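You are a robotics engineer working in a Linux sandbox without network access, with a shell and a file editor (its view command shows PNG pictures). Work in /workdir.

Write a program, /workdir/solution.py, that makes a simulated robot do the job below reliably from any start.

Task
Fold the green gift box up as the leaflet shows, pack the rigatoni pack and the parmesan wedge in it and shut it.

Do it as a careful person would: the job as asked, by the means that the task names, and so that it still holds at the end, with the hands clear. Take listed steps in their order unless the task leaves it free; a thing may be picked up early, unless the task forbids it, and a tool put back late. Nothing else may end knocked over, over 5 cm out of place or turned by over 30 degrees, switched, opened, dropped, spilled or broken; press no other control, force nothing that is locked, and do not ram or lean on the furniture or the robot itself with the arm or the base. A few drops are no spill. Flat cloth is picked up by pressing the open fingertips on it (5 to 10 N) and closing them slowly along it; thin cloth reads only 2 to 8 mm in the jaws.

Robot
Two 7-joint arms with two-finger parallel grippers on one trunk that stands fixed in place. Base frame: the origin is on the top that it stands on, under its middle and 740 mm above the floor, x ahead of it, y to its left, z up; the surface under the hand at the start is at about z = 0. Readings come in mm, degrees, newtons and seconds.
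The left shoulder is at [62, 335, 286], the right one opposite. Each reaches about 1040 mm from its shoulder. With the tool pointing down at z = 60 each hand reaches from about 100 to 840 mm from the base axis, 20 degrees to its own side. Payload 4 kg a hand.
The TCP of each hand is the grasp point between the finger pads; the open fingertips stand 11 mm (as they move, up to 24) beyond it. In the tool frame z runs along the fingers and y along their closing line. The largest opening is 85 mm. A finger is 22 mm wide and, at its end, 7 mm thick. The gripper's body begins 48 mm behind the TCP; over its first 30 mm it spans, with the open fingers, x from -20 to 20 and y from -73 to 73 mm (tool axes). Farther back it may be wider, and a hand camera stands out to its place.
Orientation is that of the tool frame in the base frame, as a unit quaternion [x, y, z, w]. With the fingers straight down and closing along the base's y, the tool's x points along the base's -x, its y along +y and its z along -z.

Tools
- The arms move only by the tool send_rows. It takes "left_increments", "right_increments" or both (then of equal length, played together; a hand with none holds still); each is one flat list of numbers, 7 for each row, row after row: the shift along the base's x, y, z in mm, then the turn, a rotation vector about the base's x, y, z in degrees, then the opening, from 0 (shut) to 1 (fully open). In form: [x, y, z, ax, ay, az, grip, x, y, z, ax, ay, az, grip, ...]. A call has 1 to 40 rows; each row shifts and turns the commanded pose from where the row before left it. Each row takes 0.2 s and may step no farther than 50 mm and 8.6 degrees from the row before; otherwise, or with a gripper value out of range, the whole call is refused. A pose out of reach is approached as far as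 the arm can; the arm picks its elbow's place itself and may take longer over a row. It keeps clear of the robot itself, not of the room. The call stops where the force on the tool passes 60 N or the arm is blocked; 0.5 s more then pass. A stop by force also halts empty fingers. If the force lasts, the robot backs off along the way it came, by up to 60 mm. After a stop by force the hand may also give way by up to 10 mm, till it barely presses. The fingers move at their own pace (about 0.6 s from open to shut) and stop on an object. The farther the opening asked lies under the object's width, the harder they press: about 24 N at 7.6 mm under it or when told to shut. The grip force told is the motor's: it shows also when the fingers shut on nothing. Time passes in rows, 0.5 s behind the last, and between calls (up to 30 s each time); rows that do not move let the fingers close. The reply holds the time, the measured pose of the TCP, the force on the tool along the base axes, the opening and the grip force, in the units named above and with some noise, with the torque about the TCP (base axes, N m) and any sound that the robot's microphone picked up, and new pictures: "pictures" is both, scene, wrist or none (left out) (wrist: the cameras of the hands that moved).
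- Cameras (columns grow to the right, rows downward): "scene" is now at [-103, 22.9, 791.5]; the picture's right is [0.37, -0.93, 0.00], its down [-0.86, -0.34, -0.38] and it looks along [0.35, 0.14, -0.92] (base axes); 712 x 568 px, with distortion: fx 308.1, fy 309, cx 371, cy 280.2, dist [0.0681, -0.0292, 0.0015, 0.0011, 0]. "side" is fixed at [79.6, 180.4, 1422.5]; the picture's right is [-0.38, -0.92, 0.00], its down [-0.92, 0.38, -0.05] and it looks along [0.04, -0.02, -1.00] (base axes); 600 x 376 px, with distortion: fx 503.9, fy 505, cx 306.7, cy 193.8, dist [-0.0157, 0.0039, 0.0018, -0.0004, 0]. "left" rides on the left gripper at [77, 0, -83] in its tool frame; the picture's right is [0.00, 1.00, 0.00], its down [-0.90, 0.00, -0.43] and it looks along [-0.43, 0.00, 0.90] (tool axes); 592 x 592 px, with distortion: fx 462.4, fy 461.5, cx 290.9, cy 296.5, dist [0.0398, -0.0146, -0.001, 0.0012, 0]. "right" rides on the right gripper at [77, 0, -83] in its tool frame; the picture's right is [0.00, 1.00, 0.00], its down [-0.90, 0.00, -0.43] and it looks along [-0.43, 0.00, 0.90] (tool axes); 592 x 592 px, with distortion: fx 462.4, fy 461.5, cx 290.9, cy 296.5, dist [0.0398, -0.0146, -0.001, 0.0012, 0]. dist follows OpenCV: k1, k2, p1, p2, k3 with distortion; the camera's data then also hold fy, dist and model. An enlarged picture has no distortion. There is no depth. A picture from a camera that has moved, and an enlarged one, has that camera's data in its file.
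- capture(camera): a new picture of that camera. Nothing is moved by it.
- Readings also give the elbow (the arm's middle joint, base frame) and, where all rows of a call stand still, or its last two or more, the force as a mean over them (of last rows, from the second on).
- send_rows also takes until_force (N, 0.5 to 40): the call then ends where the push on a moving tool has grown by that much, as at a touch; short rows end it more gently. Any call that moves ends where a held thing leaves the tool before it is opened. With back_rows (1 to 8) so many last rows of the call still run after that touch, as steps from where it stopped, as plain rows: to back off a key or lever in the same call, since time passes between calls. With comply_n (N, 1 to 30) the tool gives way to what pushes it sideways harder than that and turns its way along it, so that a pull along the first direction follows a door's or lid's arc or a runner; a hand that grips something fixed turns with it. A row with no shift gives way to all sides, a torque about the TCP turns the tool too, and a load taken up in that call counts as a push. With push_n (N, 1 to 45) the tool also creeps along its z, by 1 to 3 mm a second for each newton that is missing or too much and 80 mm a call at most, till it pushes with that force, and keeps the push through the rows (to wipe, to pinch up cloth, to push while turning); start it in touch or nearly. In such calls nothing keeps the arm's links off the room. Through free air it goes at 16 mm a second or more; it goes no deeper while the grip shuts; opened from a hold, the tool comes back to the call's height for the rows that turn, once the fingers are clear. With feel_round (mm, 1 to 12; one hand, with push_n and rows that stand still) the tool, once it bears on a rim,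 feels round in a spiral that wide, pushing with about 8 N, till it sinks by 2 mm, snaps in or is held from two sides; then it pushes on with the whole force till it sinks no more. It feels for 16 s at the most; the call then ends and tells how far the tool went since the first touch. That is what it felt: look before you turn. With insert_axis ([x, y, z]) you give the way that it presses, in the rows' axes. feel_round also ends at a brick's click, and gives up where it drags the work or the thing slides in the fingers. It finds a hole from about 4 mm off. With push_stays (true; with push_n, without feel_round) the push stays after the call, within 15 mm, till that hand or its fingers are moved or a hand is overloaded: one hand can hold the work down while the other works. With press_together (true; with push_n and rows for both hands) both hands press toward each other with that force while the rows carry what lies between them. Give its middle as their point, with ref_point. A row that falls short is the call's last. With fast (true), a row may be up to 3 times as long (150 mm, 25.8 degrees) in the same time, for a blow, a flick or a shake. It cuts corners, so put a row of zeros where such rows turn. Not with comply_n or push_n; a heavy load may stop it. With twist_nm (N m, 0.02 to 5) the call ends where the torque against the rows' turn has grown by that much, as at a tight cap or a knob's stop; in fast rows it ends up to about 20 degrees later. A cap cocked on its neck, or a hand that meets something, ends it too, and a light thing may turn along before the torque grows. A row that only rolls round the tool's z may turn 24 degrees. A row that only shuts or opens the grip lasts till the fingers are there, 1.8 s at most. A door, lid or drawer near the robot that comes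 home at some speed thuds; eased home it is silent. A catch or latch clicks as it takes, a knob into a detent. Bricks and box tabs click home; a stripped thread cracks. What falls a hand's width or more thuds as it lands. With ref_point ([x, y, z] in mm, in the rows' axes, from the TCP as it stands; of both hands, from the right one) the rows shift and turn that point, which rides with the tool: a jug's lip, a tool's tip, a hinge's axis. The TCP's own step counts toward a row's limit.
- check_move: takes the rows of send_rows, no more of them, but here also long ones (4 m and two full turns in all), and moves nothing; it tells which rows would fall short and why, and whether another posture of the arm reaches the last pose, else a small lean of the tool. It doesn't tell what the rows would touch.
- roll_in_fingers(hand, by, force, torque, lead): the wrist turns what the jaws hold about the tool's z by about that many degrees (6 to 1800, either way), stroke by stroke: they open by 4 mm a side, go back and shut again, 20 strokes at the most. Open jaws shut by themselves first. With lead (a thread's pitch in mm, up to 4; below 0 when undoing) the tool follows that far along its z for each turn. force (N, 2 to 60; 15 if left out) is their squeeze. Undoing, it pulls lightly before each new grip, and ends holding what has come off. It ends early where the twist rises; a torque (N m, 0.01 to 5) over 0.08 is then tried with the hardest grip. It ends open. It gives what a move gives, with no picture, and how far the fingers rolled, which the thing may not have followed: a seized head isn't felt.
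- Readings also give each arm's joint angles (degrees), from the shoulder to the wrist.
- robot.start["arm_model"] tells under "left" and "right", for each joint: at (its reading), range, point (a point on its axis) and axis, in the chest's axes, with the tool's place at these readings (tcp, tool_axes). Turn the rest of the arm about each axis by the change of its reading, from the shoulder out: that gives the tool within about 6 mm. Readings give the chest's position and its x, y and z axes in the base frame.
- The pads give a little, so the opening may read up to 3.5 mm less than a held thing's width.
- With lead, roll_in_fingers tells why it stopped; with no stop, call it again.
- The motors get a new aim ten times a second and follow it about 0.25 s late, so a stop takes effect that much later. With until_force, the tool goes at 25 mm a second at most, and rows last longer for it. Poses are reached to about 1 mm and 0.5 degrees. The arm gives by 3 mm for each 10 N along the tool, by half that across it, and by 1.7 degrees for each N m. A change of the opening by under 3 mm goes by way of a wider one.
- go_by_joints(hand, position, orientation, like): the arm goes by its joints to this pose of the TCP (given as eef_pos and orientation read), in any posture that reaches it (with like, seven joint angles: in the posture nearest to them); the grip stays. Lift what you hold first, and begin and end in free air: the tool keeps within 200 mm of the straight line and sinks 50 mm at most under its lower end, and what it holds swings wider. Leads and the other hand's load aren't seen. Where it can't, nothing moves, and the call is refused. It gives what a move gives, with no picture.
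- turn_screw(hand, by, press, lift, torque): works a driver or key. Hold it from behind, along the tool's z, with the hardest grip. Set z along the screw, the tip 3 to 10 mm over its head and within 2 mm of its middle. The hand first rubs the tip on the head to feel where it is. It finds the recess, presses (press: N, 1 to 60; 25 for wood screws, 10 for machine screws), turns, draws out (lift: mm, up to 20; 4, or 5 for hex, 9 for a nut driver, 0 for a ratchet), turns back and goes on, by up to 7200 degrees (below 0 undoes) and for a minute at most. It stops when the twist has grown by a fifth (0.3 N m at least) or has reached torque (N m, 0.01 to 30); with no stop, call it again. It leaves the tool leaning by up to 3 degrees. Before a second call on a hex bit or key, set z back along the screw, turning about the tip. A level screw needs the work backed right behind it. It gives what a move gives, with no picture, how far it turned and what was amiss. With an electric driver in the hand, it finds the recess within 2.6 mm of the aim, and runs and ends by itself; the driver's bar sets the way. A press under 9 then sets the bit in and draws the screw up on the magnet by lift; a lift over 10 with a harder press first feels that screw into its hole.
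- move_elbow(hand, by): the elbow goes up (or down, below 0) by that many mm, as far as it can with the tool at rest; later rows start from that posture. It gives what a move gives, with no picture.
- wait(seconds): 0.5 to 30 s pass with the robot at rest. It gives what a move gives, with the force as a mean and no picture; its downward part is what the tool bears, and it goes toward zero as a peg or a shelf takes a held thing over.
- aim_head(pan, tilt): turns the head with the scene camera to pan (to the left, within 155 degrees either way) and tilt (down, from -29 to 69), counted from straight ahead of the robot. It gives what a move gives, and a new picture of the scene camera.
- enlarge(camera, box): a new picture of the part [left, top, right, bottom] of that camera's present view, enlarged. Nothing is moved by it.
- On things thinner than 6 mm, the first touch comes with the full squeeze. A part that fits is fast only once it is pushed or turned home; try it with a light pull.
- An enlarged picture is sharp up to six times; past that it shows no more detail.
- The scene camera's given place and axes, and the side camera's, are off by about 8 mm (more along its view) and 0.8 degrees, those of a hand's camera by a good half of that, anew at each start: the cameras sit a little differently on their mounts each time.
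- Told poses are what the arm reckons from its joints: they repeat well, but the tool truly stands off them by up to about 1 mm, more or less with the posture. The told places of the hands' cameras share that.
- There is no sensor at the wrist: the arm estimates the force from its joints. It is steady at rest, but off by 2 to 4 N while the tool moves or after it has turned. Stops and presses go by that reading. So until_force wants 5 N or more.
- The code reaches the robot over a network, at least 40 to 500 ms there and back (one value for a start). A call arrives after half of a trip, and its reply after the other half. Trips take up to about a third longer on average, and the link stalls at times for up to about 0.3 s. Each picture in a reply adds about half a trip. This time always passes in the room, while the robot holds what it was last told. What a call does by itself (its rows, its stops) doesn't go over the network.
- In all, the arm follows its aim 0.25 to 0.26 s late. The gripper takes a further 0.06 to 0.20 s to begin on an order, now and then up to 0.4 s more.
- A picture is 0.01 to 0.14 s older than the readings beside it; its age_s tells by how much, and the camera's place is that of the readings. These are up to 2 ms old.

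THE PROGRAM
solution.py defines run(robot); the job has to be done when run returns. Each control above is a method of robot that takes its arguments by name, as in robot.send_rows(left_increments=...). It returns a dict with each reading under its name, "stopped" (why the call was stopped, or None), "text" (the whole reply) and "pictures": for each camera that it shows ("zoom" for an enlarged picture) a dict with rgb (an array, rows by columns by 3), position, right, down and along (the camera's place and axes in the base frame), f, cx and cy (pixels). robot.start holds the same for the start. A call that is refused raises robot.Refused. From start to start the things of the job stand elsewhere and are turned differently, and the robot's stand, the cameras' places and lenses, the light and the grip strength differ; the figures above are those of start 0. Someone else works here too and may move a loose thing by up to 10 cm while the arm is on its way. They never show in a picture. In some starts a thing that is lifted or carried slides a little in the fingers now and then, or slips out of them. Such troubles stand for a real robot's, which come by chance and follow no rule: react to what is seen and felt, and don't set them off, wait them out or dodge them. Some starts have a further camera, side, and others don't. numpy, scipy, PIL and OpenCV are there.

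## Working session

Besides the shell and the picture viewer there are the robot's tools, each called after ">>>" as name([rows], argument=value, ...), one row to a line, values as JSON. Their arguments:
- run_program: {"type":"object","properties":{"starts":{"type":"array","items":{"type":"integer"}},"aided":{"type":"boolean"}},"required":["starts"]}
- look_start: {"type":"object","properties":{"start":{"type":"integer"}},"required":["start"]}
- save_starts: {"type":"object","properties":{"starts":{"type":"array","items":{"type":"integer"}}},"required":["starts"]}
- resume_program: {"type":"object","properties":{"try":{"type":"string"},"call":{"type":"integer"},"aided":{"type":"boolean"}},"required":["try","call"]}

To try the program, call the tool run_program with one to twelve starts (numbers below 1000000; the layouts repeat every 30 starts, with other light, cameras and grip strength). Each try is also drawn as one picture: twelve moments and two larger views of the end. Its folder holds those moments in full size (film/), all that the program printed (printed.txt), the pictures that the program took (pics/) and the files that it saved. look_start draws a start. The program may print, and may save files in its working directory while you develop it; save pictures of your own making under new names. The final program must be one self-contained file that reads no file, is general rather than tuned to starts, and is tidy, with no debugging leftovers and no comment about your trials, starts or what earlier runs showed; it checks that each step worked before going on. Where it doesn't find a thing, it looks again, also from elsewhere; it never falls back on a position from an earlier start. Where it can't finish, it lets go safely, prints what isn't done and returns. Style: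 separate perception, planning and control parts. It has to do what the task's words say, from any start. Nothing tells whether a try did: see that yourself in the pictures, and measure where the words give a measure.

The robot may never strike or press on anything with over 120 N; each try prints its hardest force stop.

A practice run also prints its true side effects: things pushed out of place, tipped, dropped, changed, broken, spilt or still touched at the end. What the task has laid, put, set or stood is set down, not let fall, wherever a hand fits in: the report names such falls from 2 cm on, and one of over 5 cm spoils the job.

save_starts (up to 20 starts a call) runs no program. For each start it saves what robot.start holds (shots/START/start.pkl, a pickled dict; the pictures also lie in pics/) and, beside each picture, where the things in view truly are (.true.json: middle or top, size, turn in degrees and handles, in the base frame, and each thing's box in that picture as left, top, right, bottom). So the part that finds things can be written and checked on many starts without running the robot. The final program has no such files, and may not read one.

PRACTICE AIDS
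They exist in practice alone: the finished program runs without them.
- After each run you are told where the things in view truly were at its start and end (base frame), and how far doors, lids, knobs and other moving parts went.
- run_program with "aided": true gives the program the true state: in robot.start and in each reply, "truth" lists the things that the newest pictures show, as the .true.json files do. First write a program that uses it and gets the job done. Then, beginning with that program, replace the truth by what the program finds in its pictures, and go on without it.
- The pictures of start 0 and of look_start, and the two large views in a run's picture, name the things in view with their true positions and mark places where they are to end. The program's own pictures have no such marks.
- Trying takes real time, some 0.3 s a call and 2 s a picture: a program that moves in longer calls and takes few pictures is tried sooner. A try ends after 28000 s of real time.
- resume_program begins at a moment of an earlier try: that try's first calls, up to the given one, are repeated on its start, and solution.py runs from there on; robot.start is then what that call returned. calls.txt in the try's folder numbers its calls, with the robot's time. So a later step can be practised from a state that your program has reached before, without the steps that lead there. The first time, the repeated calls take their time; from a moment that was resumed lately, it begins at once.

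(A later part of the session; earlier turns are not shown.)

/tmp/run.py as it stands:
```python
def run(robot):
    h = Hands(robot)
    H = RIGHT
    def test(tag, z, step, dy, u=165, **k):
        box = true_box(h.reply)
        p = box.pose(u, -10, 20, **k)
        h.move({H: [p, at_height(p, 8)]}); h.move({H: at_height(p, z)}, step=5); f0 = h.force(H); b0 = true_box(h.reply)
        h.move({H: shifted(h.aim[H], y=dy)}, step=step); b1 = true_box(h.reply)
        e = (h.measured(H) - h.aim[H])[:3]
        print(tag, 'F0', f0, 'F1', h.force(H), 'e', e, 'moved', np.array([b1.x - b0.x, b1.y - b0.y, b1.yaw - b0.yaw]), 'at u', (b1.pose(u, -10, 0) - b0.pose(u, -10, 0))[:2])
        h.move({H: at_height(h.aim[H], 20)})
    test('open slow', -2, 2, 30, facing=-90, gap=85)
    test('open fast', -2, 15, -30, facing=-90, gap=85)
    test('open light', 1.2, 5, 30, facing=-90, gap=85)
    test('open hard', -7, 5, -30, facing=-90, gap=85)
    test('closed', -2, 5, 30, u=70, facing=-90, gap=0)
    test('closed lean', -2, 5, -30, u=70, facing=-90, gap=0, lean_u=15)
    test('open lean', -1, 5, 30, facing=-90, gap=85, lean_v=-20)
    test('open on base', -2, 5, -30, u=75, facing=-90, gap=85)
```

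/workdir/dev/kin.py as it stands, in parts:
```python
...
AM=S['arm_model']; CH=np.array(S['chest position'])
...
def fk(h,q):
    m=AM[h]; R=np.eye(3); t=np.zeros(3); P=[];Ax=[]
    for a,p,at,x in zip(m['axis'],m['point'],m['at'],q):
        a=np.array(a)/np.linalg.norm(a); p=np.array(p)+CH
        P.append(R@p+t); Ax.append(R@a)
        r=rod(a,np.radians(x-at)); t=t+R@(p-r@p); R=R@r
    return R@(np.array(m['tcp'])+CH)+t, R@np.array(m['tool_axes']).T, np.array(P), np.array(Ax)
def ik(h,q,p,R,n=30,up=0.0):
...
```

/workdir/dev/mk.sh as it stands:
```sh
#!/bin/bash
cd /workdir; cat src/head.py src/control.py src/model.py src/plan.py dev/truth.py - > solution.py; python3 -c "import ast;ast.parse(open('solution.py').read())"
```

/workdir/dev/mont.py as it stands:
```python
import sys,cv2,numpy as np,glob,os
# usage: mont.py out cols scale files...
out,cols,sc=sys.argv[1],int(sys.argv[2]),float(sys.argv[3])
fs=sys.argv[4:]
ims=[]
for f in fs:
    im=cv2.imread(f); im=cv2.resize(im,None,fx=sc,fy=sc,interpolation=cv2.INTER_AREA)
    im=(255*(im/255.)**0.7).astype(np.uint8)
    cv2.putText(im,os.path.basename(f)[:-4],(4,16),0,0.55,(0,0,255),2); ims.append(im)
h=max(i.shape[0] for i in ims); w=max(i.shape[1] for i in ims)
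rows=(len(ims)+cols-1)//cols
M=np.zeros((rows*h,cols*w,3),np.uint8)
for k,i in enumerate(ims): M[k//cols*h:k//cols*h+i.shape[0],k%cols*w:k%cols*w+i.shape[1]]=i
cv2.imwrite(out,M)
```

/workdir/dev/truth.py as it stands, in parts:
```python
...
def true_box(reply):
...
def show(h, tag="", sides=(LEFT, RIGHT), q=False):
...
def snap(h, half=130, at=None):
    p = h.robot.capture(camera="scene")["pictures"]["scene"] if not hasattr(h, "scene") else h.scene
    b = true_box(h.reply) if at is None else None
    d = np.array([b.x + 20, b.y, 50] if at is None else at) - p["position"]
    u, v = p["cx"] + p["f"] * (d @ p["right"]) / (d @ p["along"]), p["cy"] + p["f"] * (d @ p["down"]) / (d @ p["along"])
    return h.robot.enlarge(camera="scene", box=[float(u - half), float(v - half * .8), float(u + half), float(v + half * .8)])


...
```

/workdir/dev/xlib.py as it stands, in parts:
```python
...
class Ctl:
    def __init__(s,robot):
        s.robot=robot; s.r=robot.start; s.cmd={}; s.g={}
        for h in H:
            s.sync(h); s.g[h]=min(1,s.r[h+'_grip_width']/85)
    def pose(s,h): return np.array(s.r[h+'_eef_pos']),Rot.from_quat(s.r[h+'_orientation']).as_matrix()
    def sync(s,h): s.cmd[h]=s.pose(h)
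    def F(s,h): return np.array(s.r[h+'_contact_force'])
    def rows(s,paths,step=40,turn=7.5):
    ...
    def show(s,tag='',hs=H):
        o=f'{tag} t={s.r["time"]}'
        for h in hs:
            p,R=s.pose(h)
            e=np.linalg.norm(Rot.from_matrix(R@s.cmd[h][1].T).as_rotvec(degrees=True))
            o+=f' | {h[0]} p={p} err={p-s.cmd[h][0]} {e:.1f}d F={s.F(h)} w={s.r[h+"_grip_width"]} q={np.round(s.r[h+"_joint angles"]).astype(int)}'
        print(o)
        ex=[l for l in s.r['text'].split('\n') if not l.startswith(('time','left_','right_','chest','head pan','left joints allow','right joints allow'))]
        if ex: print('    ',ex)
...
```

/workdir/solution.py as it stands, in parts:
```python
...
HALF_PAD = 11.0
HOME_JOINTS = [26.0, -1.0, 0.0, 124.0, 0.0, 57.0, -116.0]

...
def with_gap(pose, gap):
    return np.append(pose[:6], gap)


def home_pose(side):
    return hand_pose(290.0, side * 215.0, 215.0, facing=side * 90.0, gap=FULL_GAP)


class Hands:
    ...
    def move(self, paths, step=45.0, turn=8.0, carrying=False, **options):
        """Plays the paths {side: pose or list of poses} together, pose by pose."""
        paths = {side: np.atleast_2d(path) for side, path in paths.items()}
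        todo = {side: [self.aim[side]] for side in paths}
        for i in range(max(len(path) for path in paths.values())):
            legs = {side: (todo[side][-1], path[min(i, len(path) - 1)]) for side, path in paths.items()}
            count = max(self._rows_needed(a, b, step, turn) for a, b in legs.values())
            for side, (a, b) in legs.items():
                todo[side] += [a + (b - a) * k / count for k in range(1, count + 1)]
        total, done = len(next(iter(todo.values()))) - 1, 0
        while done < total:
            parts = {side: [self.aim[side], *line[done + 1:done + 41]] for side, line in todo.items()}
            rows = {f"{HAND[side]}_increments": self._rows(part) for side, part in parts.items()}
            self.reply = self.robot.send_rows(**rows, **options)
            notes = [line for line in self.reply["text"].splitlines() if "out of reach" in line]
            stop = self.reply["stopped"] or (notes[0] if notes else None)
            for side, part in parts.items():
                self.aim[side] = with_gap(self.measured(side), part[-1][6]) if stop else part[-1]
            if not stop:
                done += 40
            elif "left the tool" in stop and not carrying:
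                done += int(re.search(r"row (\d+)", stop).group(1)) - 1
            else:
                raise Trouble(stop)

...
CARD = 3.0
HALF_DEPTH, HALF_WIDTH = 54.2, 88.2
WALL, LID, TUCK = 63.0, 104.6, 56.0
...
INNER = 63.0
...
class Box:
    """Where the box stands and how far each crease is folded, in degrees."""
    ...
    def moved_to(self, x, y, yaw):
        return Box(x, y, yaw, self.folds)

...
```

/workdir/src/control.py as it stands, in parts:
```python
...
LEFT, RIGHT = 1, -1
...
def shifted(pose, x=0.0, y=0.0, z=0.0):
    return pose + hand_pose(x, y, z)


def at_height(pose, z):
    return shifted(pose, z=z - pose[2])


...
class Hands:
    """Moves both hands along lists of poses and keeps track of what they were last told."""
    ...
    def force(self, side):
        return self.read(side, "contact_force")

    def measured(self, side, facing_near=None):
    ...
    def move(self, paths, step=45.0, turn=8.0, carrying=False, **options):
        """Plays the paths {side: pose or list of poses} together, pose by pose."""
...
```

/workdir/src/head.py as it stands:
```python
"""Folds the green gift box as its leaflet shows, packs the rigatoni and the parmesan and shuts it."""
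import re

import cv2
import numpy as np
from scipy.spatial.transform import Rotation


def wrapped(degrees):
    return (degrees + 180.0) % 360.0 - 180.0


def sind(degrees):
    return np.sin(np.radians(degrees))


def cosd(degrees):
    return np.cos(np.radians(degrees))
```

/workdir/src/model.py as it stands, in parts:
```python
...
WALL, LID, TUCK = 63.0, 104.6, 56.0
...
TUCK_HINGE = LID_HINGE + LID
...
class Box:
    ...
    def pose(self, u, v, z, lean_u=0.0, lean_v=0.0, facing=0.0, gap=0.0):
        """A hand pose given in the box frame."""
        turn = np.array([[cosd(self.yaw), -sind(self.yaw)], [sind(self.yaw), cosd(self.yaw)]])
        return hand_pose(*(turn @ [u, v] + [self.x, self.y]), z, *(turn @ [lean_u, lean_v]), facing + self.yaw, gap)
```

```bash
cd /workdir; ls runs/005_start4 runs/006_start4; for r in 005 006; do echo == $r; grep -v '^    T: *$' runs/${r}_start4/printed.txt | cut -c1-210 | sed 's/q=\[[^]]*\]//g' | head -30; done; python3 dev/mont.py dev/m.png 2 1 runs/015_start4/film/09* runs/015_start4/pics/*zoom.png
```

```text
runs/005_start4:
calls.txt
film
film.png
pics
printed.txt
solution.py

runs/006_start4:
calls.txt
film
film.png
pics
printed.txt
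solution.py
== 005
a t=5.9 | l p=[299.5   6.1  32.9] err=[-0.5 -0.   0. ] 0.3d F=[ 0.1  2.2 -0.3] w=0.0  | r p=[ 319.5 -174.7   33.2] err=[-0.5  0.3 -0.5] 0.4d F=[ 1.1 -1.7  3. ] w=0.0 q=[-17  73 -8
b t=6.8 | l p=[299.5   5.6  26.4] err=[-0.5 -0.5  4.5] 0.3d F=[-1.6  1.5 10.9] w=0.0  | r p=[ 319.5 -175.    23.6] err=[-0.5  0.   0.9] 0.4d F=[-1.6 -2.5  5.9] w=0.0 q=[-16  74 -8
c t=7.6 | r p=[ 320.4 -174.7   24.6] err=[0.4 0.3 0. ] 0.4d F=[-0.3 -1.7  2.4] w=0.0 
-170.0 [ 320.3 -171.9   24.8] [ 0.4 -6.5  2.8] [-1.8  1.8 11. ] ([136.0, -31.0, 2.0], -90.0, 0)
r 49.5
3 [ 320.2 -172.    26.3] [ 0.2 -5.8  1.4] 1.8 0.0
6 [ 320.2 -171.6   29.5] [-0.1 -7.6  0.9] 4.8 0.0
10 [ 320.2 -171.3   32.7] [ 0.6 -7.1  0.7] 8.2 0.0
15 [ 320.3 -170.6   36.9] [ 0.7 -5.3  1. ] 12.9 0.0
20 [ 320.3 -169.6   40.5] [ 0.5 -6.3  1.2] 16.9 0.0
30 [ 320.2 -166.3   48.8] [-0.1 -6.2  0.9] 26.6 0.0
40 [ 320.3 -161.8   56.4] [ 1.9 -8.7  2.6] 35.9 0.0
-135 13.3 [ 1.2 -2.8  2. ] 13.3 13.3
-125 13.3 [ 0.2 -4.2  2.4] 13.3 13.3
-118 13.3 [ 0.  -3.2  1. ] 13.3 13.3
-114 13.3 [ 1.2 -3.5  2.9] 13.3 13.3
-108 13.3 [ 1.1 -3.7  2. ] 13.3 13.3
-100 13.3 [ 0.4 -2.2  0.4] 13.3 13.3
-90 13.3 [ 0.8 -2.2  3.4] 13.3 13.3
-80 13.3 [-0.7 -2.6  1.1] 13.3 13.3
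-70 13.3 [ 2.3 -3.7  0.7] 13.3 13.3
13.3
== 006
5.2 ([137.0, -29.0, 2.0], -89.0, 0)
-130 5.2 [ 0.2 -2.1  3.2] 5.2 5.2 ([137.0, -29.0, 2.0], -89.0, 0)
-120 5.2 [-0.4 -2.5  1.6] 5.2 5.2 ([137.0, -29.0, 2.0], -89.0, 0)
-112 5.2 [ 0.  -3.8  1.3] 5.2 5.2 ([137.0, -29.0, 2.0], -89.0, 0)
-106 5.2 [-1.  -2.9  1.4] 5.2 5.2 ([137.0, -29.0, 2.0], -89.0, 0)
-100 5.2 [-0.3 -2.7  2.2] 5.2 5.2 ([137.0, -29.0, 2.0], -89.0, 0)
-92 5.2 [ 0.4 -3.9  3.5] 5.2 5.2 ([137.0, -29.0, 2.0], -89.0, 0)
-84 5.2 [ 0.4 -3.4  2. ] 5.2 5.2 ([137.0, -29.0, 2.0], -89.0, 0)
-76 5.2 [ 0.4 -2.5  2.7] 5.2 5.2 ([137.0, -29.0, 2.0], -89.0, 0)
-68 5.2 [-0.8 -3.3  1. ] 5.2 5.2 ([137.0, -29.0, 2.0], -89.0, 0)
5.2
5.2
-100 5.2 [ 0.6 -2.7  2.4] 5.2 ([137.0, -30.0, 2.0], -89.0, 0)
-110 5.2 [-1.2 -1.3  1.4] 5.2 ([137.0, -30.0, 2.0], -89.0, 0)
-120 5.2 [0.7 1.  1.8] 5.2 ([137.0, -30.0, 2.0], -89.0, 0)
-130 5.2 [ 0.6 -1.   2. ] 5.2 ([137.0, -30.0, 2.0], -89.0, 0)
```

View /workdir/dev/m.png

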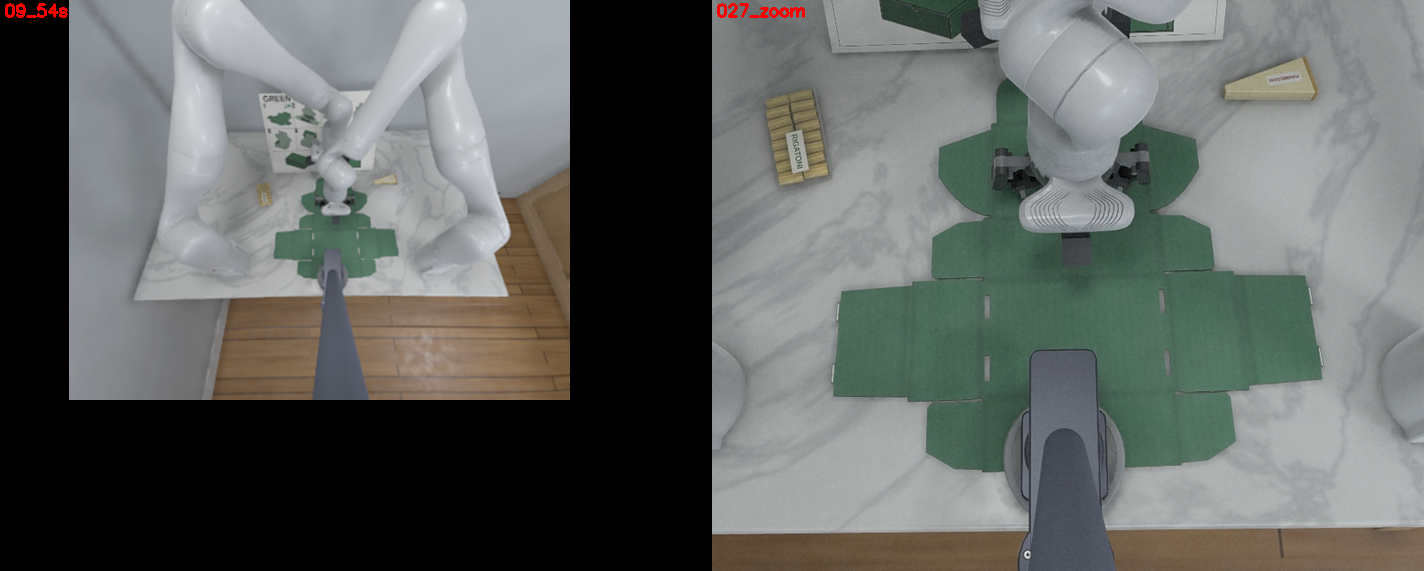

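```bash
cd /workdir; dev/mk.sh <<'E'
def run(robot):
    h = Hands(robot)
    h.scene = robot.start['pictures']['scene']
    box = true_box(h.reply)
    H, P = RIGHT, LEFT
    hold = lambda b, z: b.pose(140, 0, z, lean_u=-10, lean_v=H * 20, facing=H * 90, gap=0)
    h.move({H: [hold(box, 60), hold(box, 12)]}); h.move({H: hold(box, 2)}, step=5)
    h.move({H: shifted(h.aim[H], x=-35, y=30)}, step=2); show(h, 'drag', [H], q=True)
    box = true_box(h.reply)
    h.move({H: [at_height(h.aim[H], 12), hold(box, 12), hold(box, -1)]}, step=6); show(h, 'hold', [H])
    def test(tag, gap, lean, facing, lead, z0, sq, angles=(3, 6, 10, 15)):
        box = true_box(h.reply)
        def grip(out, up): return box.pose(TUCK_HINGE + out - lead * cosd(lean), 5, z0 + up + lead * sind(lean), lean_u=lean, facing=facing, gap=gap)
        def arc(a): return (TUCK - sq) * cosd(a) + 1.5 * sind(a), (TUCK - sq) * sind(a) + 1.5 - 1.5 * cosd(a)
        h.move({P: [grip(TUCK + 5, 50), grip(TUCK + 5, 8)]})
        h.move({P: [grip(TUCK + 5, 0)]}, step=4); f0 = h.force(P); e0 = (h.measured(P) - h.aim[P])[:3]
        h.move({P: [grip(TUCK - sq, 0)]}, step=4)
        o = f'{tag} z {e0[2]:.1f} Fz {f0[2]:.0f}:'
        for a in (0, *angles):
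            if a: h.move({P: grip(*arc(a))})
            e = (h.measured(P) - h.aim[P])[:3]; b = true_box(h.reply)
            o += f' [{a}: T{b.folds["tuck"]:.1f} L{b.folds["lid"]:.0f} e{e[0]:.1f},{e[2]:.1f} F{h.force(P)[0]:.0f}]'
        print(o, f'{b.x:.1f} {b.yaw:.1f}')
        h.move({P: [shifted(h.aim[P], x=10), shifted(h.aim[P], x=10, z=30)]})
    test('back', 0, 0, 90, -6.5, 0, 3)
    test('back lean-8', 0, -8, 90, -6.5, 0, 3)
    test('open40', 40, 6, 90, 20, 0, 3)
    test('open40 hard', 40, 6, 90, 20, 0, 6)
    test('open85', 85, 3, 90, 42.5, -0.5, 4)
    test('side', 0, -8, 0, -11, 0, 3)
    test('back fast', 0, 0, 90, -6.5, 0, 4, (8, 16))
E
```

```text
(no output)
```

>>> resume_program(try="010_start4", call=4, aided=true)

```text
start 4: the program ran to its end; ended at 95 s after 58 calls; force stops 0; side effects: gift box lid is still touched; picture: runs/016_start4/film.png
truly, at the start (base frame, mm): green gift box middle [136.0, -31.0, 2.0], turned -90.0 degrees; rigatoni pack middle [317.0, 268.0, 10.0], turned -164.0 degrees; green gift box inside top [140.0, -31.0, 3.0], turned -90.0 degrees; parmesan wedge middle [370.0, -218.0, 9.0], turned 100.0 degrees; leaflet middle [521.0, 35.0, 133.0], turned -88.0 degrees; green gift box left lid wing middle [306.0, 70.0, 2.0], turned to 0.0 degrees (shut 90.0, open 0.0); green gift box tuck flap middle [386.0, -30.0, 2.0], turned to -0.0 degrees (shut 90.0, open 0.0); green gift box left back ear middle [220.0, 78.0, 2.0], turned to 0.0 degrees (shut 90.0, open 0.0); green gift box right lid wing middle [306.0, -131.0, 2.0], turned to 0.0 degrees (shut 90.0, open 0.0); green gift box lid middle [306.0, -30.0, 2.0], turned to -0.0 degrees (shut 90.0, open 0.0); green gift box back wall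 middle [222.0, -31.0, 2.0], turned to -0.0 degrees (shut 90.0, open 0.0); green gift box left inner wall middle [136.0, 158.0, 2.0], turned to 0.0 degrees (shut 90.0, open 0.0); green gift box left wall top middle [136.0, 124.0, 2.0], turned to 0.0 degrees (shut 90.0, open 0.0); green gift box right back ear middle [221.0, -139.0, 2.0], turned to 0.0 degrees (shut 90.0, open 0.0); green gift box left outer wall middle [136.0, 89.0, 2.0], turned to -0.0 degrees (shut 90.0, open 0.0)
truly, at the end (base frame, mm): green gift box middle [111.0, -10.0, 2.0], turned -89.0 degrees; rigatoni pack middle [317.0, 268.0, 10.0], turned -164.0 degrees; green gift box inside top [115.0, -9.0, 3.0], turned -89.0 degrees; parmesan wedge middle [370.0, -218.0, 9.0], turned 100.0 degrees; green gift box lid middle [280.0, -7.0, 2.0], turned to 0.1 degrees (shut 90.0, open 0.0); green gift box back wall middle [197.0, -8.0, 2.0], turned to -0.1 degrees (shut 90.0, open 0.0); green gift box tuck flap middle [361.0, -5.0, 2.0], turned to -0.0 degrees (shut 90.0, open 0.0); green gift box right lid wing middle [282.0, -107.0, 2.0], turned to 0.2 degrees (shut 90.0, open 0.0); green gift box right back ear middle [197.0, -117.0, 2.0], turned to 0.2 degrees (shut 90.0, open 0.0); green gift box left lid wing middle [279.0, 94.0, 2.0], turned to 0.2 degrees (shut 90.0, open 0.0); leaflet middle [521.0, 35.0, 133.0], turned -88.0 degrees; green gift box left back ear middle [193.0, 101.0, 2.0], turned to 0.1 degrees (shut 90.0, open 0.0); green gift box right outer wall middle [113.0, -129.0, 2.0], turned to 0.0 degrees (shut 90.0, open 0.0); green gift box left outer wall middle [109.0, 110.0, 2.0], turned to -0.0 degrees (shut 90.0, open 0.0); green gift box right wall top middle [114.0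, -164.0, 2.0], turned to 0.0 degrees (shut 90.0, open 0.0); green gift box left wall top middle [108.0, 145.0, 2.0], turned to 0.0 degrees (shut 90.0, open 0.0)
truly, parts that move: green gift box left lid wing turns from 90 (shut) to 0 (open) degrees: 0 at the start, 0 to 0.2 on the way, 0.2 at the end; green gift box tuck flap turns from 90 (shut) to 0 (open) degrees: -0 at the start, -0 to 12.6 on the way, -0 at the end; green gift box left back ear turns from 90 (shut) to 0 (open) degrees: 0 at the start, 0 to 0.1 on the way, 0.1 at the end; green gift box right lid wing turns from 90 (shut) to 0 (open) degrees: 0 at the start, 0 to 0.2 on the way, 0.2 at the end; green gift box lid turns from 90 (shut) to 0 (open) degrees: -0 at the start, -0 to 0.1 on the way, 0.1 at the end; green gift box back wall turns from 90 (shut) to 0 (open) degrees: -0 at the start, -0.1 to -0 on the way, -0.1 at the end; green gift box left inner wall turns from 90 (shut) to 0 (open) degrees: 0 at the start, 0 to 0 on the way, 0 at the end; green gift box left wall top turns from 90 (shut) to 0 (open) degrees: 0 at the start, 0 to 0 on the way, 0 at the end
drag t=38 |r e=[ 2.3 -2.1  4.4] F=[ 5 -3 10] w=0.0 q=[  53   36   -9  144  -10  -22 -139] | 112.0,-9.6,0.7,t0 
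hold t=40 |r e=[-1.6 -1.6  7.4] F=[-3  0 17] w=0.0 | 111.0,-9.4,0.7,t0 
back z 0.1 Fz -1: [0: T1.0 L0 e2.8,0.8 F4] [3: T3.3 L0 e2.7,0.3 F3] [6: T5.5 L0 e2.7,-0.3 F4] [10: T9.3 L0 e2.6,-0.0 F4] [15: T0.0 L0 e-0.5,-0.5 F0] 111.1 0.6
back lean-8 z -0.2 Fz -0: [0: T0.6 L0 e2.9,0.2 F5] [3: T3.3 L0 e2.9,0.4 F5] [6: T5.9 L0 e2.8,-0.1 F4] [10: T9.6 L0 e2.7,0.1 F3] [15: T-0.0 L0 e-0.6,0.2 F-3] 111.1 0.6
open40 z 1.0 Fz 2: [0: T-0.0 L0 e3.1,0.9 F4] [3: T2.2 L0 e2.9,0.1 F4] [6: T4.8 L0 e2.6,0.1 F4] [10: T8.2 L0 e2.8,-0.3 F4] [15: T12.5 L0 e2.9,-0.6 F4] 111.0 0.7
open40 hard z 0.9 Fz 2: [0: T-0.0 L0 e5.5,0.8 F8] [3: T2.9 L0 e5.3,1.0 F8] [6: T5.8 L0 e5.2,1.2 F7] [10: T8.4 L0 e4.9,0.3 F6] [15: T12.4 L0 e5.0,0.0 F7] 110.6 0.9
open85 z 1.1 Fz 1: [0: T-0.0 L0 e4.3,1.0 F6] [3: T2.4 L0 e4.0,0.8 F7] [6: T4.4 L0 e4.2,-0.1 F6] [10: T8.1 L0 e4.1,-0.1 F7] [15: T12.6 L0 e3.9,-0.0 F7] 110.6 0.9
side z -0.0 Fz 1: [0: T0.8 L0 e4.2,0.9 F2] [3: T3.1 L0 e4.0,0.6 F4] [6: T5.9 L0 e3.9,0.7 F5] [10: T9.3 L0 e3.8,0.2 F4] [15: T11.7 L0 e3.7,0.1 F3] 110.6 0.9
back fast z 0.2 Fz -0: [0: T0.3 L0 e3.8,0.6 F4] [8: T7.4 L0 e3.3,0.5 F4] [16: T-0.0 L0 e-0.3,-0.2 F-1] 110.6 0.9
```

```bash
cd /workdir
cat > dev/dry.py <<'E'
"""Offline dry run: python3 dev/dry.py  (runs solution.py against a kinematic stand-in)"""
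import sys, runpy, numpy as np
sys.path.insert(0, '/workdir/dev')
from kin import fk, ik, AM
from scipy.spatial.transform import Rotation as Rot
def reach(g): return np.sqrt(57.15**2-(g/2-5.3)**2)-33.2
def spheres(g):
    S=[]; r=reach(g); h=g/2
    for sy in (1,-1):
        for x in (-7.7,0,7.7):
            S+= [(x,sy*(h+3.3),r-3.3,3.3)]
        for x in (-4,4):
            for s in (14,23,32): S+=[(x,sy*(h+7.2),r-s,7.3)]
        a=np.array([h+20,r-47]); b=np.array([47+h*0.1,-62])
        for t in (0,.33,.66,1):
            p=a+(b-a)*t; S+=[(0,sy*p[0],p[1],14)]
        S+=[(0,sy*22,-68,20)]
    S+=[(0,0,-68,20),(0,0,-112,40),(0,0,-140,41),(0,0,-175,45),(0,0,-210,45),(0,0,-245,45),(0,0,-278,45)]
    S+=[(77,0,-92,16),(70,0,-112,16),(50,0,-125,14)]
    S+=[(52,y,-170,18) for y in (-28,0,28)]
    return np.array(S,float)
def body(hand,q,p,R,g):
    S=spheres(g); W=np.c_[S[:,:3]@R.T+p,S[:,3]]
    _,_,P,Ax=fk(hand,q)
    arm=[(*(P[5]+Ax[5]*d),42) for d in (-25,25)]
    for a,b,r in ((P[3],P[5],44),(P[1],P[3],48)):
        arm+=[(*(a+(b-a)*t),r) for t in np.linspace(0,1,10)]
    return np.vstack([W,arm]),len(W)
def boxdist(P,lo,hi):
    d=np.maximum(lo-P,P-hi); return np.linalg.norm(np.maximum(d,0),axis=1)+np.minimum(d.max(1),0)
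def post(S):
    r=np.hypot(S[:,0],S[:,1])
    foot=np.hypot(np.maximum(r-50,0),np.maximum(S[:,2]-95,0))
    return (np.minimum.reduce([r-25,foot,boxdist(S[:,:3],np.array([-30,-22,95]),np.array([52,22,135]))])-S[:,3]).min()
def leaflet(S,foot):
    d=S[:,[0,2]]-[foot,0]; w=np.array([np.sin(np.radians(27)),np.cos(np.radians(27))]); t=np.clip(d@w,0,297)
    return (np.linalg.norm(d-t[:,None]*w,axis=1)-S[:,3]).min()
class Dry:
    class Refused(Exception): pass
    def __init__(s,G,foot,quiet=False):
        s.G=G; s.foot=foot; s.p={}; s.R={}; s.g={}; s.q={}; s.t=0; s.n=0; s.log=[]; s.card=None
        for side,h in G['HAND'].items():
            pose=G['home_pose'](side); s.p[h]=G['tcp_of'](pose); s.R[h]=G['tool_axes'](pose); s.g[h]=85.
            s.q[h]=ik(h,G['HOME_JOINTS'],s.p[h],s.R[h],60)[0]
        s.start=s.reply(); s.reset()
    def reset(s): s.m=dict(hands=999,post=999,leaf=999,table=999); s.j={h:[0,0,0,0] for h in s.p}
    def report(s,tag):
        print(f'   [dry {tag}] '+' '.join(f'{k} {v:.0f}' for k,v in s.m.items() if v<40)+' '+' '.join(f'{h[0]}:J4 {j[0]:.0f} J6 {j[1]:.0f} J7 {j[2]:.0f}'+(f' MISS {j[3]:.0f}' if j[3]>1 else '') for h,j in s.j.items() if j[0]>138 or j[1]>105 or j[2]>150 or j[3]>1)); s.reset()
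    def reply(s):
        r=dict(time=s.t,stopped=None,text='',pictures={'scene':None})
        for h in s.p:
            r.update({h+'_eef_pos':s.p[h].tolist(),h+'_orientation':Rot.from_matrix(s.R[h]).as_quat().tolist(),h+'_contact_force':[0,0,0],h+'_grip_width':round(s.g[h],1),h+'_joint angles':s.q[h].tolist()})
        return r
    def check(s):
        B={h:body(h,s.q[h],s.p[h],s.R[h],s.g[h]) for h in s.p}
        a,b=B['left'][0],B['right'][0]
        s.m['hands']=min(s.m['hands'],(np.linalg.norm(a[:,None,:3]-b[None,:,:3],axis=2)-a[:,None,3]-b[None,:,3]).min())
        for h,(S,n) in B.items():
            s.m['post']=min(s.m['post'],post(S)); s.m['leaf']=min(s.m['leaf'],leaflet(S,s.foot))
            big=S[S[:,3]>10]; s.m['table']=min(s.m['table'],(big[:,2]-big[:,3]).min()+15)
    def send_rows(s,**k):
        rows={h:np.reshape(k[h+'_increments'],(-1,7)) for h in s.p if h+'_increments' in k}
        for i in range(len(next(iter(rows.values())))):
            for h,r in rows.items():
                r=r[i]; assert np.linalg.norm(r[:3])<=50 and np.linalg.norm(r[3:6])<=8.6,r
                s.p[h]=s.p[h]+r[:3]; s.R[h]=Rot.from_rotvec(r[3:6],degrees=True).as_matrix()@s.R[h]; s.g[h]=r[6]*85
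                s.q[h],e,ea,_=ik(h,s.q[h],s.p[h],s.R[h],12); q=s.q[h]
                s.j[h]=np.maximum(s.j[h],[abs(q[3]),abs(q[5]),abs(q[6]),e+ea*3])
            s.check(); s.t+=.2
        s.t+=.6; return s.reply()
    def wait(s,seconds): s.t+=seconds; return s.reply()
    def aim_head(s,**k): return s.reply()
    def go_by_joints(s,hand,position,orientation,like):
        s.p[hand]=np.array(position); s.R[hand]=Rot.from_quat(orientation).as_matrix(); s.q[hand]=ik(hand,like,s.p[hand],s.R[hand],60)[0]; return s.reply()
if __name__=='__main__':
    G=runpy.run_path('/workdir/solution.py'); G=G['run'].__globals__
    foot=float(sys.argv[1]) if len(sys.argv)>1 else 424.5
    robot=Dry(G,foot); G['DRY']=robot; G['FOOT']=foot
    G['show']=lambda h,tag='',*a,**k: robot.report(tag); G['snap']=lambda *a,**k:None
    G['true_box']=lambda reply: G['EXPECT'][0]
    G['run'](robot); print('time',round(robot.t))
E
cat >> dev/truth.py <<'E'


FOOT = 424.5
EXPECT = [Box(136, -31, 0)]


def expect(box):
    EXPECT[0] = box
E
python3 -c "
import sys; sys.path.insert(0,'dev')
from kin import AM
print(AM['left']['range'])"
cat > src/plan.py <<'E'


# ---------------------------------------------------------------------------------------------
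# Planning: hand paths for the folds
# ---------------------------------------------------------------------------------------------
GIVE = np.array([0.62, 0.3])


def lifting_arc(length, angles, squeeze=8.0):
    """(out, up) of a pad's lower edge that pushes on a flap's edge with `squeeze` N and raises it."""
    return [np.array([length * cosd(a) + 1.5 * sind(a), length * sind(a) + 1.5 - 1.5 * cosd(a)])
            - squeeze * GIVE * [cosd(a), sind(a)] for a in angles]


def chain_end(back, lid):
    """(u, z) of the tuck flap's crease with the back wall and the lid folded by these angles."""
    return np.array([HALF_DEPTH + WALL * cosd(back) + LID * cosd(back + lid),
                     CARD / 2 + WALL * sind(back) + LID * sind(back + lid)])
E
dev/mk.sh <<'E'
def run(robot):
    h = Hands(robot)
    h.scene = robot.start['pictures']['scene']
    box = true_box(h.reply)
    H, P = RIGHT, LEFT
    drag = lambda b, z: b.pose(165, 0, z, facing=H * 90, gap=85)
    h.move({H: [drag(box, 60), drag(box, 10)]}); h.move({H: drag(box, -1)}, step=5)
    goal = box.moved_to(FOOT - 278 - 25, 85, 0)
    h.move({H: drag(goal, -1) + (drag(goal, -1) - drag(box, -1)) * 0.2}, step=3); expect(goal); show(h, 'drag', [H])
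    box = true_box(h.reply)
    hold = lambda b, z: b.pose(140, H * 10, z, lean_v=H * 25, facing=H * 90, gap=0)
    h.move({H: [at_height(h.aim[H], 20), hold(box, 14)]}); h.move({H: hold(box, -1)}, step=6); show(h, 'hold', [H])
    box = true_box(h.reply)
    V = P * 25
    def grip(out, up, gap=40, lean=6): return box.pose(TUCK_HINGE + out - gap / 2 * cosd(lean), V, up + gap / 2 * sind(lean), lean_u=lean, facing=P * -90, gap=gap)
    h.move({P: [with_gap(box.pose(TUCK_HINGE + 20, 150, 200, facing=P * -90), 40), grip(TUCK + 5, 60), grip(TUCK + 5, 8)]})
    h.move({P: [grip(TUCK + 5, 0), *(grip(*p) for p in lifting_arc(TUCK, range(0, 31, 3)))]}, step=4); show(h, 'lift30', [P])
    h.move({P: [grip(*p) for p in lifting_arc(TUCK, range(33, 58, 3))]}, step=4); show(h, 'lift57', [P])
    h.move({P: grip(15, 44)}, step=4); show(h, 'push15', [P])
    h.move({P: grip(2, 44)}, step=5); show(h, 'push2', [P])
    h.move({P: [grip(2, 25, 30, 3), grip(2, 11, 16, 0), grip(1.5, 11, 0, 0)]}, step=8); h.move({P: h.aim[P]}); show(h, 'pinched')
    snap(h)
E
python3 dev/dry.py; python3 dev/dry.py 370
```

```text
[[-175.0, 175.0], [-126.0, 126.0], [-175.0, 175.0], [2.0, 145.0], [-175.0, 175.0], [-117.0, 117.0], [-175.0, 175.0]]
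   [dry drag] hands 21 r:J4 125 J6 51 J7 156
   [dry hold] hands 19 r:J4 128 J6 39 J7 156
   [dry lift30] leaf 2 
   [dry lift57] leaf 31 
   [dry push15] hands 37 
   [dry push2] hands 24 
   [dry pinched] hands 21 
time 35
   [dry drag] leaf 13 r:J4 125 J6 51 J7 162
   [dry hold]  r:J4 134 J6 35 J7 162
   [dry lift30] leaf 2 
   [dry lift57] leaf 31 
   [dry push15] hands 37 
   [dry push2] hands 24 
   [dry pinched] hands 21 
time 37
```

```bash
cd /workdir; sed -n '/^def run/,$p' solution.py | sed 's/FOOT - 278 - 25/FOOT - 278 - 38/; /^    snap(h)/d' > /tmp/run.py; cat >> /tmp/run.py <<'E'
    goal = box.moved_to(FOOT - 255, 85, 0)
    h.move({H: [at_height(h.aim[H], 25), goal.pose(35, H * 190, 40, facing=H * 60)]})
    def pinch(b, back, lid, lean=0, extra=0):
        u, z = chain_end(back, lid) + 9.5 * np.array([sind(lean), cosd(lean)]) + extra * np.array([cosd(back), sind(back)])
        return b.pose(u, V, z, lean_u=lean, facing=P * -90)
    h.move({P: pinch(goal, 0, 1)}, step=10); expect(goal); show(h, 'pulled', [P])
    box = true_box(h.reply)
    h.move({H: [box.pose(35, H * 190, 10, facing=H * 60)]}); h.move({H: box.pose(35, H * 190, -3, facing=H * 60)}, step=6)
    for leg in ([(5, 8), (20, 14), (40, 18)], [(55, 20), (70, 22, -5), (85, 24, -10), (100, 26, -15)],
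                [(85, 20, -10), (70, 12), (55, 3, 10), (45, 0, 15), (35, 0, 18, 3), (25, 0, 18, 3)], [(30, -18, 18)], [(38, -35, 18)], [(45, -50, 15)]):
        h.move({P: [pinch(box, *a) for a in leg]}, step=20); show(h, str(leg[-1]), [P])
    snap(h)
E
dev/mk.sh < /tmp/run.py; python3 dev/dry.py; python3 dev/dry.py 370
```

```text
   [dry drag] hands 27 r:J4 125 J6 51 J7 157
   [dry hold] hands 25 r:J4 129 J6 38 J7 157
   [dry lift30] leaf 14 
   [dry lift57]  
   [dry push15] hands 37 
   [dry push2] hands 24 
   [dry pinched] hands 21 
   [dry pulled] hands 14 leaf 18 
   [dry (40, 18)] leaf 18 r:J4 140 J6 12 J7 136
   [dry (100, 26, -15)]  
   [dry (25, 0, 18, 3)] leaf 29 
   [dry (30, -18, 18)] leaf 18 
   [dry (38, -35, 18)] leaf 17 
   [dry (45, -50, 15)] leaf 23 
time 53
   [dry drag] leaf 13 r:J4 125 J6 51 J7 164
   [dry hold]  r:J4 135 J6 35 J7 164
   [dry lift30] leaf 14 
   [dry lift57]  
   [dry push15] hands 37 
   [dry push2] hands 24 
   [dry pinched] hands 21 
   [dry pulled] hands 14 leaf 18 r:J4 142 J6 16 J7 154
   [dry (40, 18)] leaf 18 r:J4 144 J6 8 J7 145
   [dry (100, 26, -15)] post 17 
   [dry (25, 0, 18, 3)] post 27 leaf 29 
   [dry (30, -18, 18)] leaf 18 
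   [dry (38, -35, 18)] leaf 17 
   [dry (45, -50, 15)] leaf 23 
time 55
```

>>> resume_program(try="010_start4", call=4, aided=true)

```text
start 4: the program crashed; ended at 72 s after 17 calls; force stops 0; side effects: none; picture: runs/017_start4/film.png
truly, at the start (base frame, mm): green gift box middle [136.0, -31.0, 2.0], turned -90.0 degrees; rigatoni pack middle [317.0, 268.0, 10.0], turned -164.0 degrees; green gift box inside top [140.0, -31.0, 3.0], turned -90.0 degrees; parmesan wedge middle [370.0, -218.0, 9.0], turned 100.0 degrees; leaflet middle [521.0, 35.0, 133.0], turned -88.0 degrees; green gift box left lid wing middle [306.0, 70.0, 2.0], turned to 0.0 degrees (shut 90.0, open 0.0); green gift box tuck flap middle [386.0, -30.0, 2.0], turned to -0.0 degrees (shut 90.0, open 0.0); green gift box left back ear middle [220.0, 78.0, 2.0], turned to 0.0 degrees (shut 90.0, open 0.0); green gift box right lid wing middle [306.0, -131.0, 2.0], turned to 0.0 degrees (shut 90.0, open 0.0); green gift box lid middle [306.0, -30.0, 2.0], turned to -0.0 degrees (shut 90.0, open 0.0); green gift box back wall middle [222.0, -31.0, 2.0], turned to -0.0 degrees (shut 90.0, open 0.0); green gift box left inner wall middle [136.0, 158.0, 2.0], turned to 0.0 degrees (shut 90.0, open 0.0); green gift box left wall top middle [136.0, 124.0, 2.0], turned to 0.0 degrees (shut 90.0, open 0.0); green gift box right back ear middle [221.0, -139.0, 2.0], turned to 0.0 degrees (shut 90.0, open 0.0); green gift box left outer wall middle [136.0, 89.0, 2.0], turned to -0.0 degrees (shut 90.0, open 0.0)
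truly, at the end (base frame, mm): green gift box middle [121.0, 49.0, 2.0], turned -83.0 degrees; rigatoni pack middle [317.0, 268.0, 10.0], turned -164.0 degrees; green gift box inside top [125.0, 49.0, 3.0], turned -83.0 degrees; parmesan wedge middle [370.0, -218.0, 9.0], turned 100.0 degrees; green gift box tuck flap middle [369.0, 79.0, 6.0], turned to 9.4 degrees (shut 90.0, open 0.0); green gift box right inner wall middle [144.0, -139.0, 2.0], turned to 0.0 degrees (shut 90.0, open 0.0); green gift box right wall top middle [140.0, -105.0, 2.0], turned to 0.0 degrees (shut 90.0, open 0.0); green gift box right outer wall middle [136.0, -70.0, 2.0], turned to 0.0 degrees (shut 90.0, open 0.0); green gift box right back ear middle [218.0, -49.0, 2.0], turned to 0.1 degrees (shut 90.0, open 0.0); green gift box lid middle [289.0, 69.0, 2.0], turned to 0.0 degrees (shut 90.0, open 0.0); green gift box left lid wing middle [277.0, 169.0, 2.0], turned to 0.1 degrees (shut 90.0, open 0.0); green gift box right front ear middle [51.0, -69.0, 2.0], turned to 0.0 degrees (shut 90.0, open 0.0); leaflet middle [521.0, 35.0, 133.0], turned -88.0 degrees; green gift box right lid wing middle [302.0, -30.0, 2.0], turned to 0.2 degrees (shut 90.0, open 0.0); green gift box back wall middle [206.0, 59.0, 2.0], turned to -0.0 degrees (shut 90.0, open 0.0); green gift box left back ear middle [191.0, 167.0, 2.0], turned to 0.1 degrees (shut 90.0, open 0.0)
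truly, parts that move: green gift box left lid wing turns from 90 (shut) to 0 (open) degrees: 0 at the start, 0 to 0.1 on the way, 0.1 at the end; green gift box tuck flap turns from 90 (shut) to 0 (open) degrees: -0 at the start, -0 to 27.7 on the way, 9.4 at the end; green gift box left back ear turns from 90 (shut) to 0 (open) degrees: 0 at the start, 0 to 0.1 on the way, 0.1 at the end; green gift box right lid wing turns from 90 (shut) to 0 (open) degrees: 0 at the start, 0 to 0.2 on the way, 0.2 at the end; green gift box lid turns from 90 (shut) to 0 (open) degrees: -0 at the start, -0 to 0.1 on the way, 0 at the end; green gift box back wall turns from 90 (shut) to 0 (open) degrees: -0 at the start, -0 to -0 on the way, -0 at the end; green gift box left inner wall turns from 90 (shut) to 0 (open) degrees: 0 at the start, 0 to 0 on the way, 0 at the end; green gift box left wall top turns from 90 (shut) to 0 (open) degrees: 0 at the start, 0 to 0 on the way, 0 at the end
drag t=44 |r e=[ 0.3 -0.2  3. ] F=[ 0 -2  3] w=86.6 | 121.2,48.7,6.9,t0 
hold t=47 |r e=[-0.9  0.3  8.3] F=[-3 -2 18] w=0.0 | 121.1,48.7,6.9,t0 
lift30 t=56 |l e=[3.5 0.3 0.4] F=[ 5 -1 -2] w=41.0 | 120.9,48.6,6.9,t0 T28
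lift57 t=59 |l e=[-0.6 -0.4  0.3] F=[-1 -2 -1] w=40.3 | 120.9,48.6,6.9,t0 T11
push15 t=60 |l e=[-0.7 -0.3  0. ] F=[-1 -2 -1] w=40.3 | 120.9,48.6,6.9,t0 T11
push2 t=62 |l e=[-1.2 -0.5  0. ] F=[-2 -3 -2] w=40.3 | 120.9,48.6,6.9,t0 T11
pinched t=65 |l e=[-0.7 -1.  -0.2] F=[-3 -3  0] w=0.0 |r e=[-0.9  0.4  8.3] F=[-3 -1 18] w=0.0 | 120.9,48.6,6.9,t0 T11
pulled t=69 |l e=[-0.5 -0.9  0.1] F=[-3 -1 -3] w=0.0 | 121.0,48.6,6.9,t0 T9
Traceback (most recent call last):
  File "solution.py", line 329, in run
    h.move({H: [box.pose(35, H * 190, 10, facing=H * 60)]}); h.move({H: box.pose(35, H * 190, -3, facing=H * 60)}, step=6)
                                                             ~~~~~~^^^^^^^^^^^^^^^^^^^^^^^^^^^^^^^^^^^^^^^^^^^^^^^^^^^^^^^
  File "solution.py", line 118, in move
    raise Trouble(stop)
<run_path>.Trouble: right hand out of reach, approached as far as the arm can: row 1 (row 1: joint 4, 7 at its end (1 is at the shoulder); short by 6.0 mm and 0.0 degrees)
```

```bash
cd /workdir; dev/mk.sh <<'E'
def run(robot):
    h = Hands(robot)
    h.scene = robot.start['pictures']['scene']
    box = true_box(h.reply)
    H, P = RIGHT, LEFT
    goal = box.moved_to(FOOT - 278 - 38, 85, 0)
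    for u in (165, 75):
        drag = lambda b, z: b.pose(u, 0, z, facing=H * 60, gap=85)
        h.move({H: [at_height(h.aim[H], max(30, h.aim[H][2])), drag(box, 30), drag(box, 10)]}); h.move({H: drag(box, -2.5)}, step=5)
        h.move({H: drag(goal, -2.5) + (drag(goal, -1) - drag(box, -1)) * 0.25}, step=3); expect(goal); show(h, 'drag', [H])
        box = true_box(h.reply)
    hold = lambda b, z: b.pose(140, H * 10, z, lean_v=H * 25, facing=H * 90, gap=0)
    h.move({H: [at_height(h.aim[H], 20), hold(box, 14)]}); h.move({H: hold(box, -1)}, step=6); show(h, 'hold', [H])
    box = true_box(h.reply)
    V = P * 25
    def grip(out, up, gap=85, lean=2.7): return box.pose(TUCK_HINGE + out - gap / 2 * cosd(lean), V, up + gap / 2 * sind(lean), lean_u=lean, facing=P * -90, gap=gap)
    h.move({P: [box.pose(TUCK_HINGE + 20, 150, 200, facing=P * -90, gap=85), grip(TUCK + 5, 60), grip(TUCK + 5, 8)]})
    h.move({P: [grip(TUCK + 5, -0.7), grip(TUCK - 4, -0.7), *(grip(*p) for p in lifting_arc(TUCK, range(3, 28, 3), 6.5))]}, step=4); show(h, 'lift27', [P])
    h.move({P: [grip(TUCK + 4, 22), grip(TUCK + 4, 0.5)]}, step=10); show(h, 'let go', [P])
    h.move({P: [grip(*(p - [0, 7.5])) for p in lifting_arc(TUCK, range(8, 49, 5), 5)]}, step=5); show(h, 'lift48', [P])
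    h.move({P: grip(20, 36)}, step=5); show(h, 'push20', [P])
    h.move({P: [grip(12, 36, 60), grip(2, 36, 36, 2)]}, step=5); show(h, 'push2', [P])
    h.move({P: [grip(2, 11, 16, 0), grip(1.5, 11, 0, 0)]}, step=8); h.move({P: h.aim[P]}); show(h, 'pinched')
    goal = box.moved_to(FOOT - 255, 85, 0)
    h.move({H: [at_height(h.aim[H], 25), goal.pose(35, H * 190, 40, facing=H * 60)]})
    def pinch(b, back, lid, lean=0, extra=0):
        u, z = chain_end(back, lid) + 9.5 * np.array([sind(lean), cosd(lean)]) + extra * np.array([cosd(back), sind(back)])
        return b.pose(u, V, z, lean_u=lean, facing=P * -90)
    h.move({P: pinch(goal, 0, 1)}, step=10); expect(goal); show(h, 'pulled', [P])
    box = true_box(h.reply)
    h.move({H: [box.pose(35, H * 190, 10, facing=H * 60)]}); h.move({H: box.pose(35, H * 190, -3, facing=H * 60)}, step=6)
    for leg in ([(5, 8), (20, 14), (40, 18)], [(55, 20), (70, 22, -5), (85, 24, -10), (100, 26, -15)],
                [(85, 20, -10), (70, 12), (55, 3, 10), (45, 0, 15), (35, 0, 18, 3), (25, 0, 18, 3)], [(30, -18, 18)], [(38, -35, 18)], [(45, -50, 15)]):
        h.move({P: [pinch(box, *a) for a in leg]}, step=20); show(h, str(leg[-1]), [P])
    snap(h)
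E
python3 dev/dry.py | head -9
```

```text
   [dry drag] hands 22 
   [dry drag] hands 20 
   [dry hold]  
   [dry lift27] hands 26 leaf 16 
   [dry let go] hands 31 leaf 18 
   [dry lift48] hands 27 leaf 21 
   [dry push20] hands 12 
   [dry push2] hands 15 
   [dry pinched] hands 19 
```

>>> resume_program(try="010_start4", call=4, aided=true)

```text
start 4: the program crashed; ended at 45 s after 6 calls; force stops 0; side effects: none; picture: runs/018_start4/film.png
truly, at the start (base frame, mm): green gift box middle [136.0, -31.0, 2.0], turned -90.0 degrees; rigatoni pack middle [317.0, 268.0, 10.0], turned -164.0 degrees; green gift box inside top [140.0, -31.0, 3.0], turned -90.0 degrees; parmesan wedge middle [370.0, -218.0, 9.0], turned 100.0 degrees; leaflet middle [521.0, 35.0, 133.0], turned -88.0 degrees; green gift box left lid wing middle [306.0, 70.0, 2.0], turned to 0.0 degrees (shut 90.0, open 0.0); green gift box tuck flap middle [386.0, -30.0, 2.0], turned to -0.0 degrees (shut 90.0, open 0.0); green gift box left back ear middle [220.0, 78.0, 2.0], turned to 0.0 degrees (shut 90.0, open 0.0); green gift box right lid wing middle [306.0, -131.0, 2.0], turned to 0.0 degrees (shut 90.0, open 0.0); green gift box lid middle [306.0, -30.0, 2.0], turned to -0.0 degrees (shut 90.0, open 0.0); green gift box back wall middle [222.0, -31.0, 2.0], turned to -0.0 degrees (shut 90.0, open 0.0); green gift box left inner wall middle [136.0, 158.0, 2.0], turned to 0.0 degrees (shut 90.0, open 0.0); green gift box left wall top middle [136.0, 124.0, 2.0], turned to 0.0 degrees (shut 90.0, open 0.0); green gift box right back ear middle [221.0, -139.0, 2.0], turned to 0.0 degrees (shut 90.0, open 0.0); green gift box left outer wall middle [136.0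, 89.0, 2.0], turned to -0.0 degrees (shut 90.0, open 0.0)
truly, at the end (base frame, mm): green gift box middle [105.0, 65.0, 2.0], turned -84.0 degrees; rigatoni pack middle [317.0, 268.0, 10.0], turned -164.0 degrees; green gift box inside top [109.0, 66.0, 3.0], turned -84.0 degrees; parmesan wedge middle [370.0, -218.0, 9.0], turned 100.0 degrees; green gift box lid middle [273.0, 83.0, 2.0], turned to 0.0 degrees (shut 90.0, open 0.0); green gift box left lid wing middle [263.0, 183.0, 2.0], turned to 0.6 degrees (shut 90.0, open 0.0); green gift box back wall middle [190.0, 74.0, 2.0], turned to -0.0 degrees (shut 90.0, open 0.0); green gift box tuck flap middle [353.0, 92.0, 2.0], turned to 0.1 degrees (shut 90.0, open 0.0); green gift box left back ear middle [177.0, 182.0, 2.0], turned to 0.4 degrees (shut 90.0, open 0.0); green gift box right lid wing middle [284.0, -16.0, 2.0], turned to 0.5 degrees (shut 90.0, open 0.0); green gift box right back ear middle [200.0, -34.0, 2.0], turned to 0.6 degrees (shut 90.0, open 0.0); green gift box left outer wall middle [92.0, 185.0, 2.0], turned to 0.0 degrees (shut 90.0, open 0.0); green gift box left wall top middle [88.0, 219.0, 2.0], turned to 0.0 degrees (shut 90.0, open 0.0); green gift box right outer wall middle [117.0, -54.0, 2.0], turned to 0.0 degrees (shut 90.0, open 0.0); green gift box left inner wall middle [85.0, 253.0, 2.0], turned to 0.0 degrees (shut 90.0, open 0.0); green gift box right wall top middle [121.0, -89.0, 2.0], turned to 0.0 degrees (shut 90.0, open 0.0)
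truly, parts that move: green gift box left lid wing turns from 90 (shut) to 0 (open) degrees: 0 at the start, 0 to 0.6 on the way, 0.6 at the end; green gift box tuck flap turns from 90 (shut) to 0 (open) degrees: -0 at the start, -0 to 0.1 on the way, 0.1 at the end; green gift box left back ear turns from 90 (shut) to 0 (open) degrees: 0 at the start, 0 to 0.4 on the way, 0.4 at the end; green gift box right lid wing turns from 90 (shut) to 0 (open) degrees: 0 at the start, 0 to 0.5 on the way, 0.5 at the end; green gift box lid turns from 90 (shut) to 0 (open) degrees: -0 at the start, -0 to -0 on the way, 0 at the end; green gift box back wall turns from 90 (shut) to 0 (open) degrees: -0 at the start, -0 to -0 on the way, -0 at the end; green gift box left inner wall turns from 90 (shut) to 0 (open) degrees: 0 at the start, 0 to 0 on the way, 0 at the end; green gift box left wall top turns from 90 (shut) to 0 (open) degrees: 0 at the start, 0 to 0 on the way, 0 at the end
drag t=44 |r e=[ 0.8 -0.4  2.9] F=[ 1 -2  4] w=87.8 | 104.6,65.5,6.1,t0 
Traceback (most recent call last):
  File "solution.py", line 309, in run
    h.move({H: [at_height(h.aim[H], max(30, h.aim[H][2])), drag(box, 30), drag(box, 10)]}); h.move({H: drag(box, -2.5)}, step=5)
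    ~~~~~~^^^^^^^^^^^^^^^^^^^^^^^^^^^^^^^^^^^^^^^^^^^^^^^^^^^^^^^^^^^^^^^^^^^^^^^^^^^^^^^^
  File "solution.py", line 108, in move
    self.reply = self.robot.send_rows(**rows, **options)
                 ~~~~~~~~~~~~~~~~~~~~^^^^^^^^^^^^^^^^^^^
Refused: row 1 steps farther than a row can; nothing moved
```

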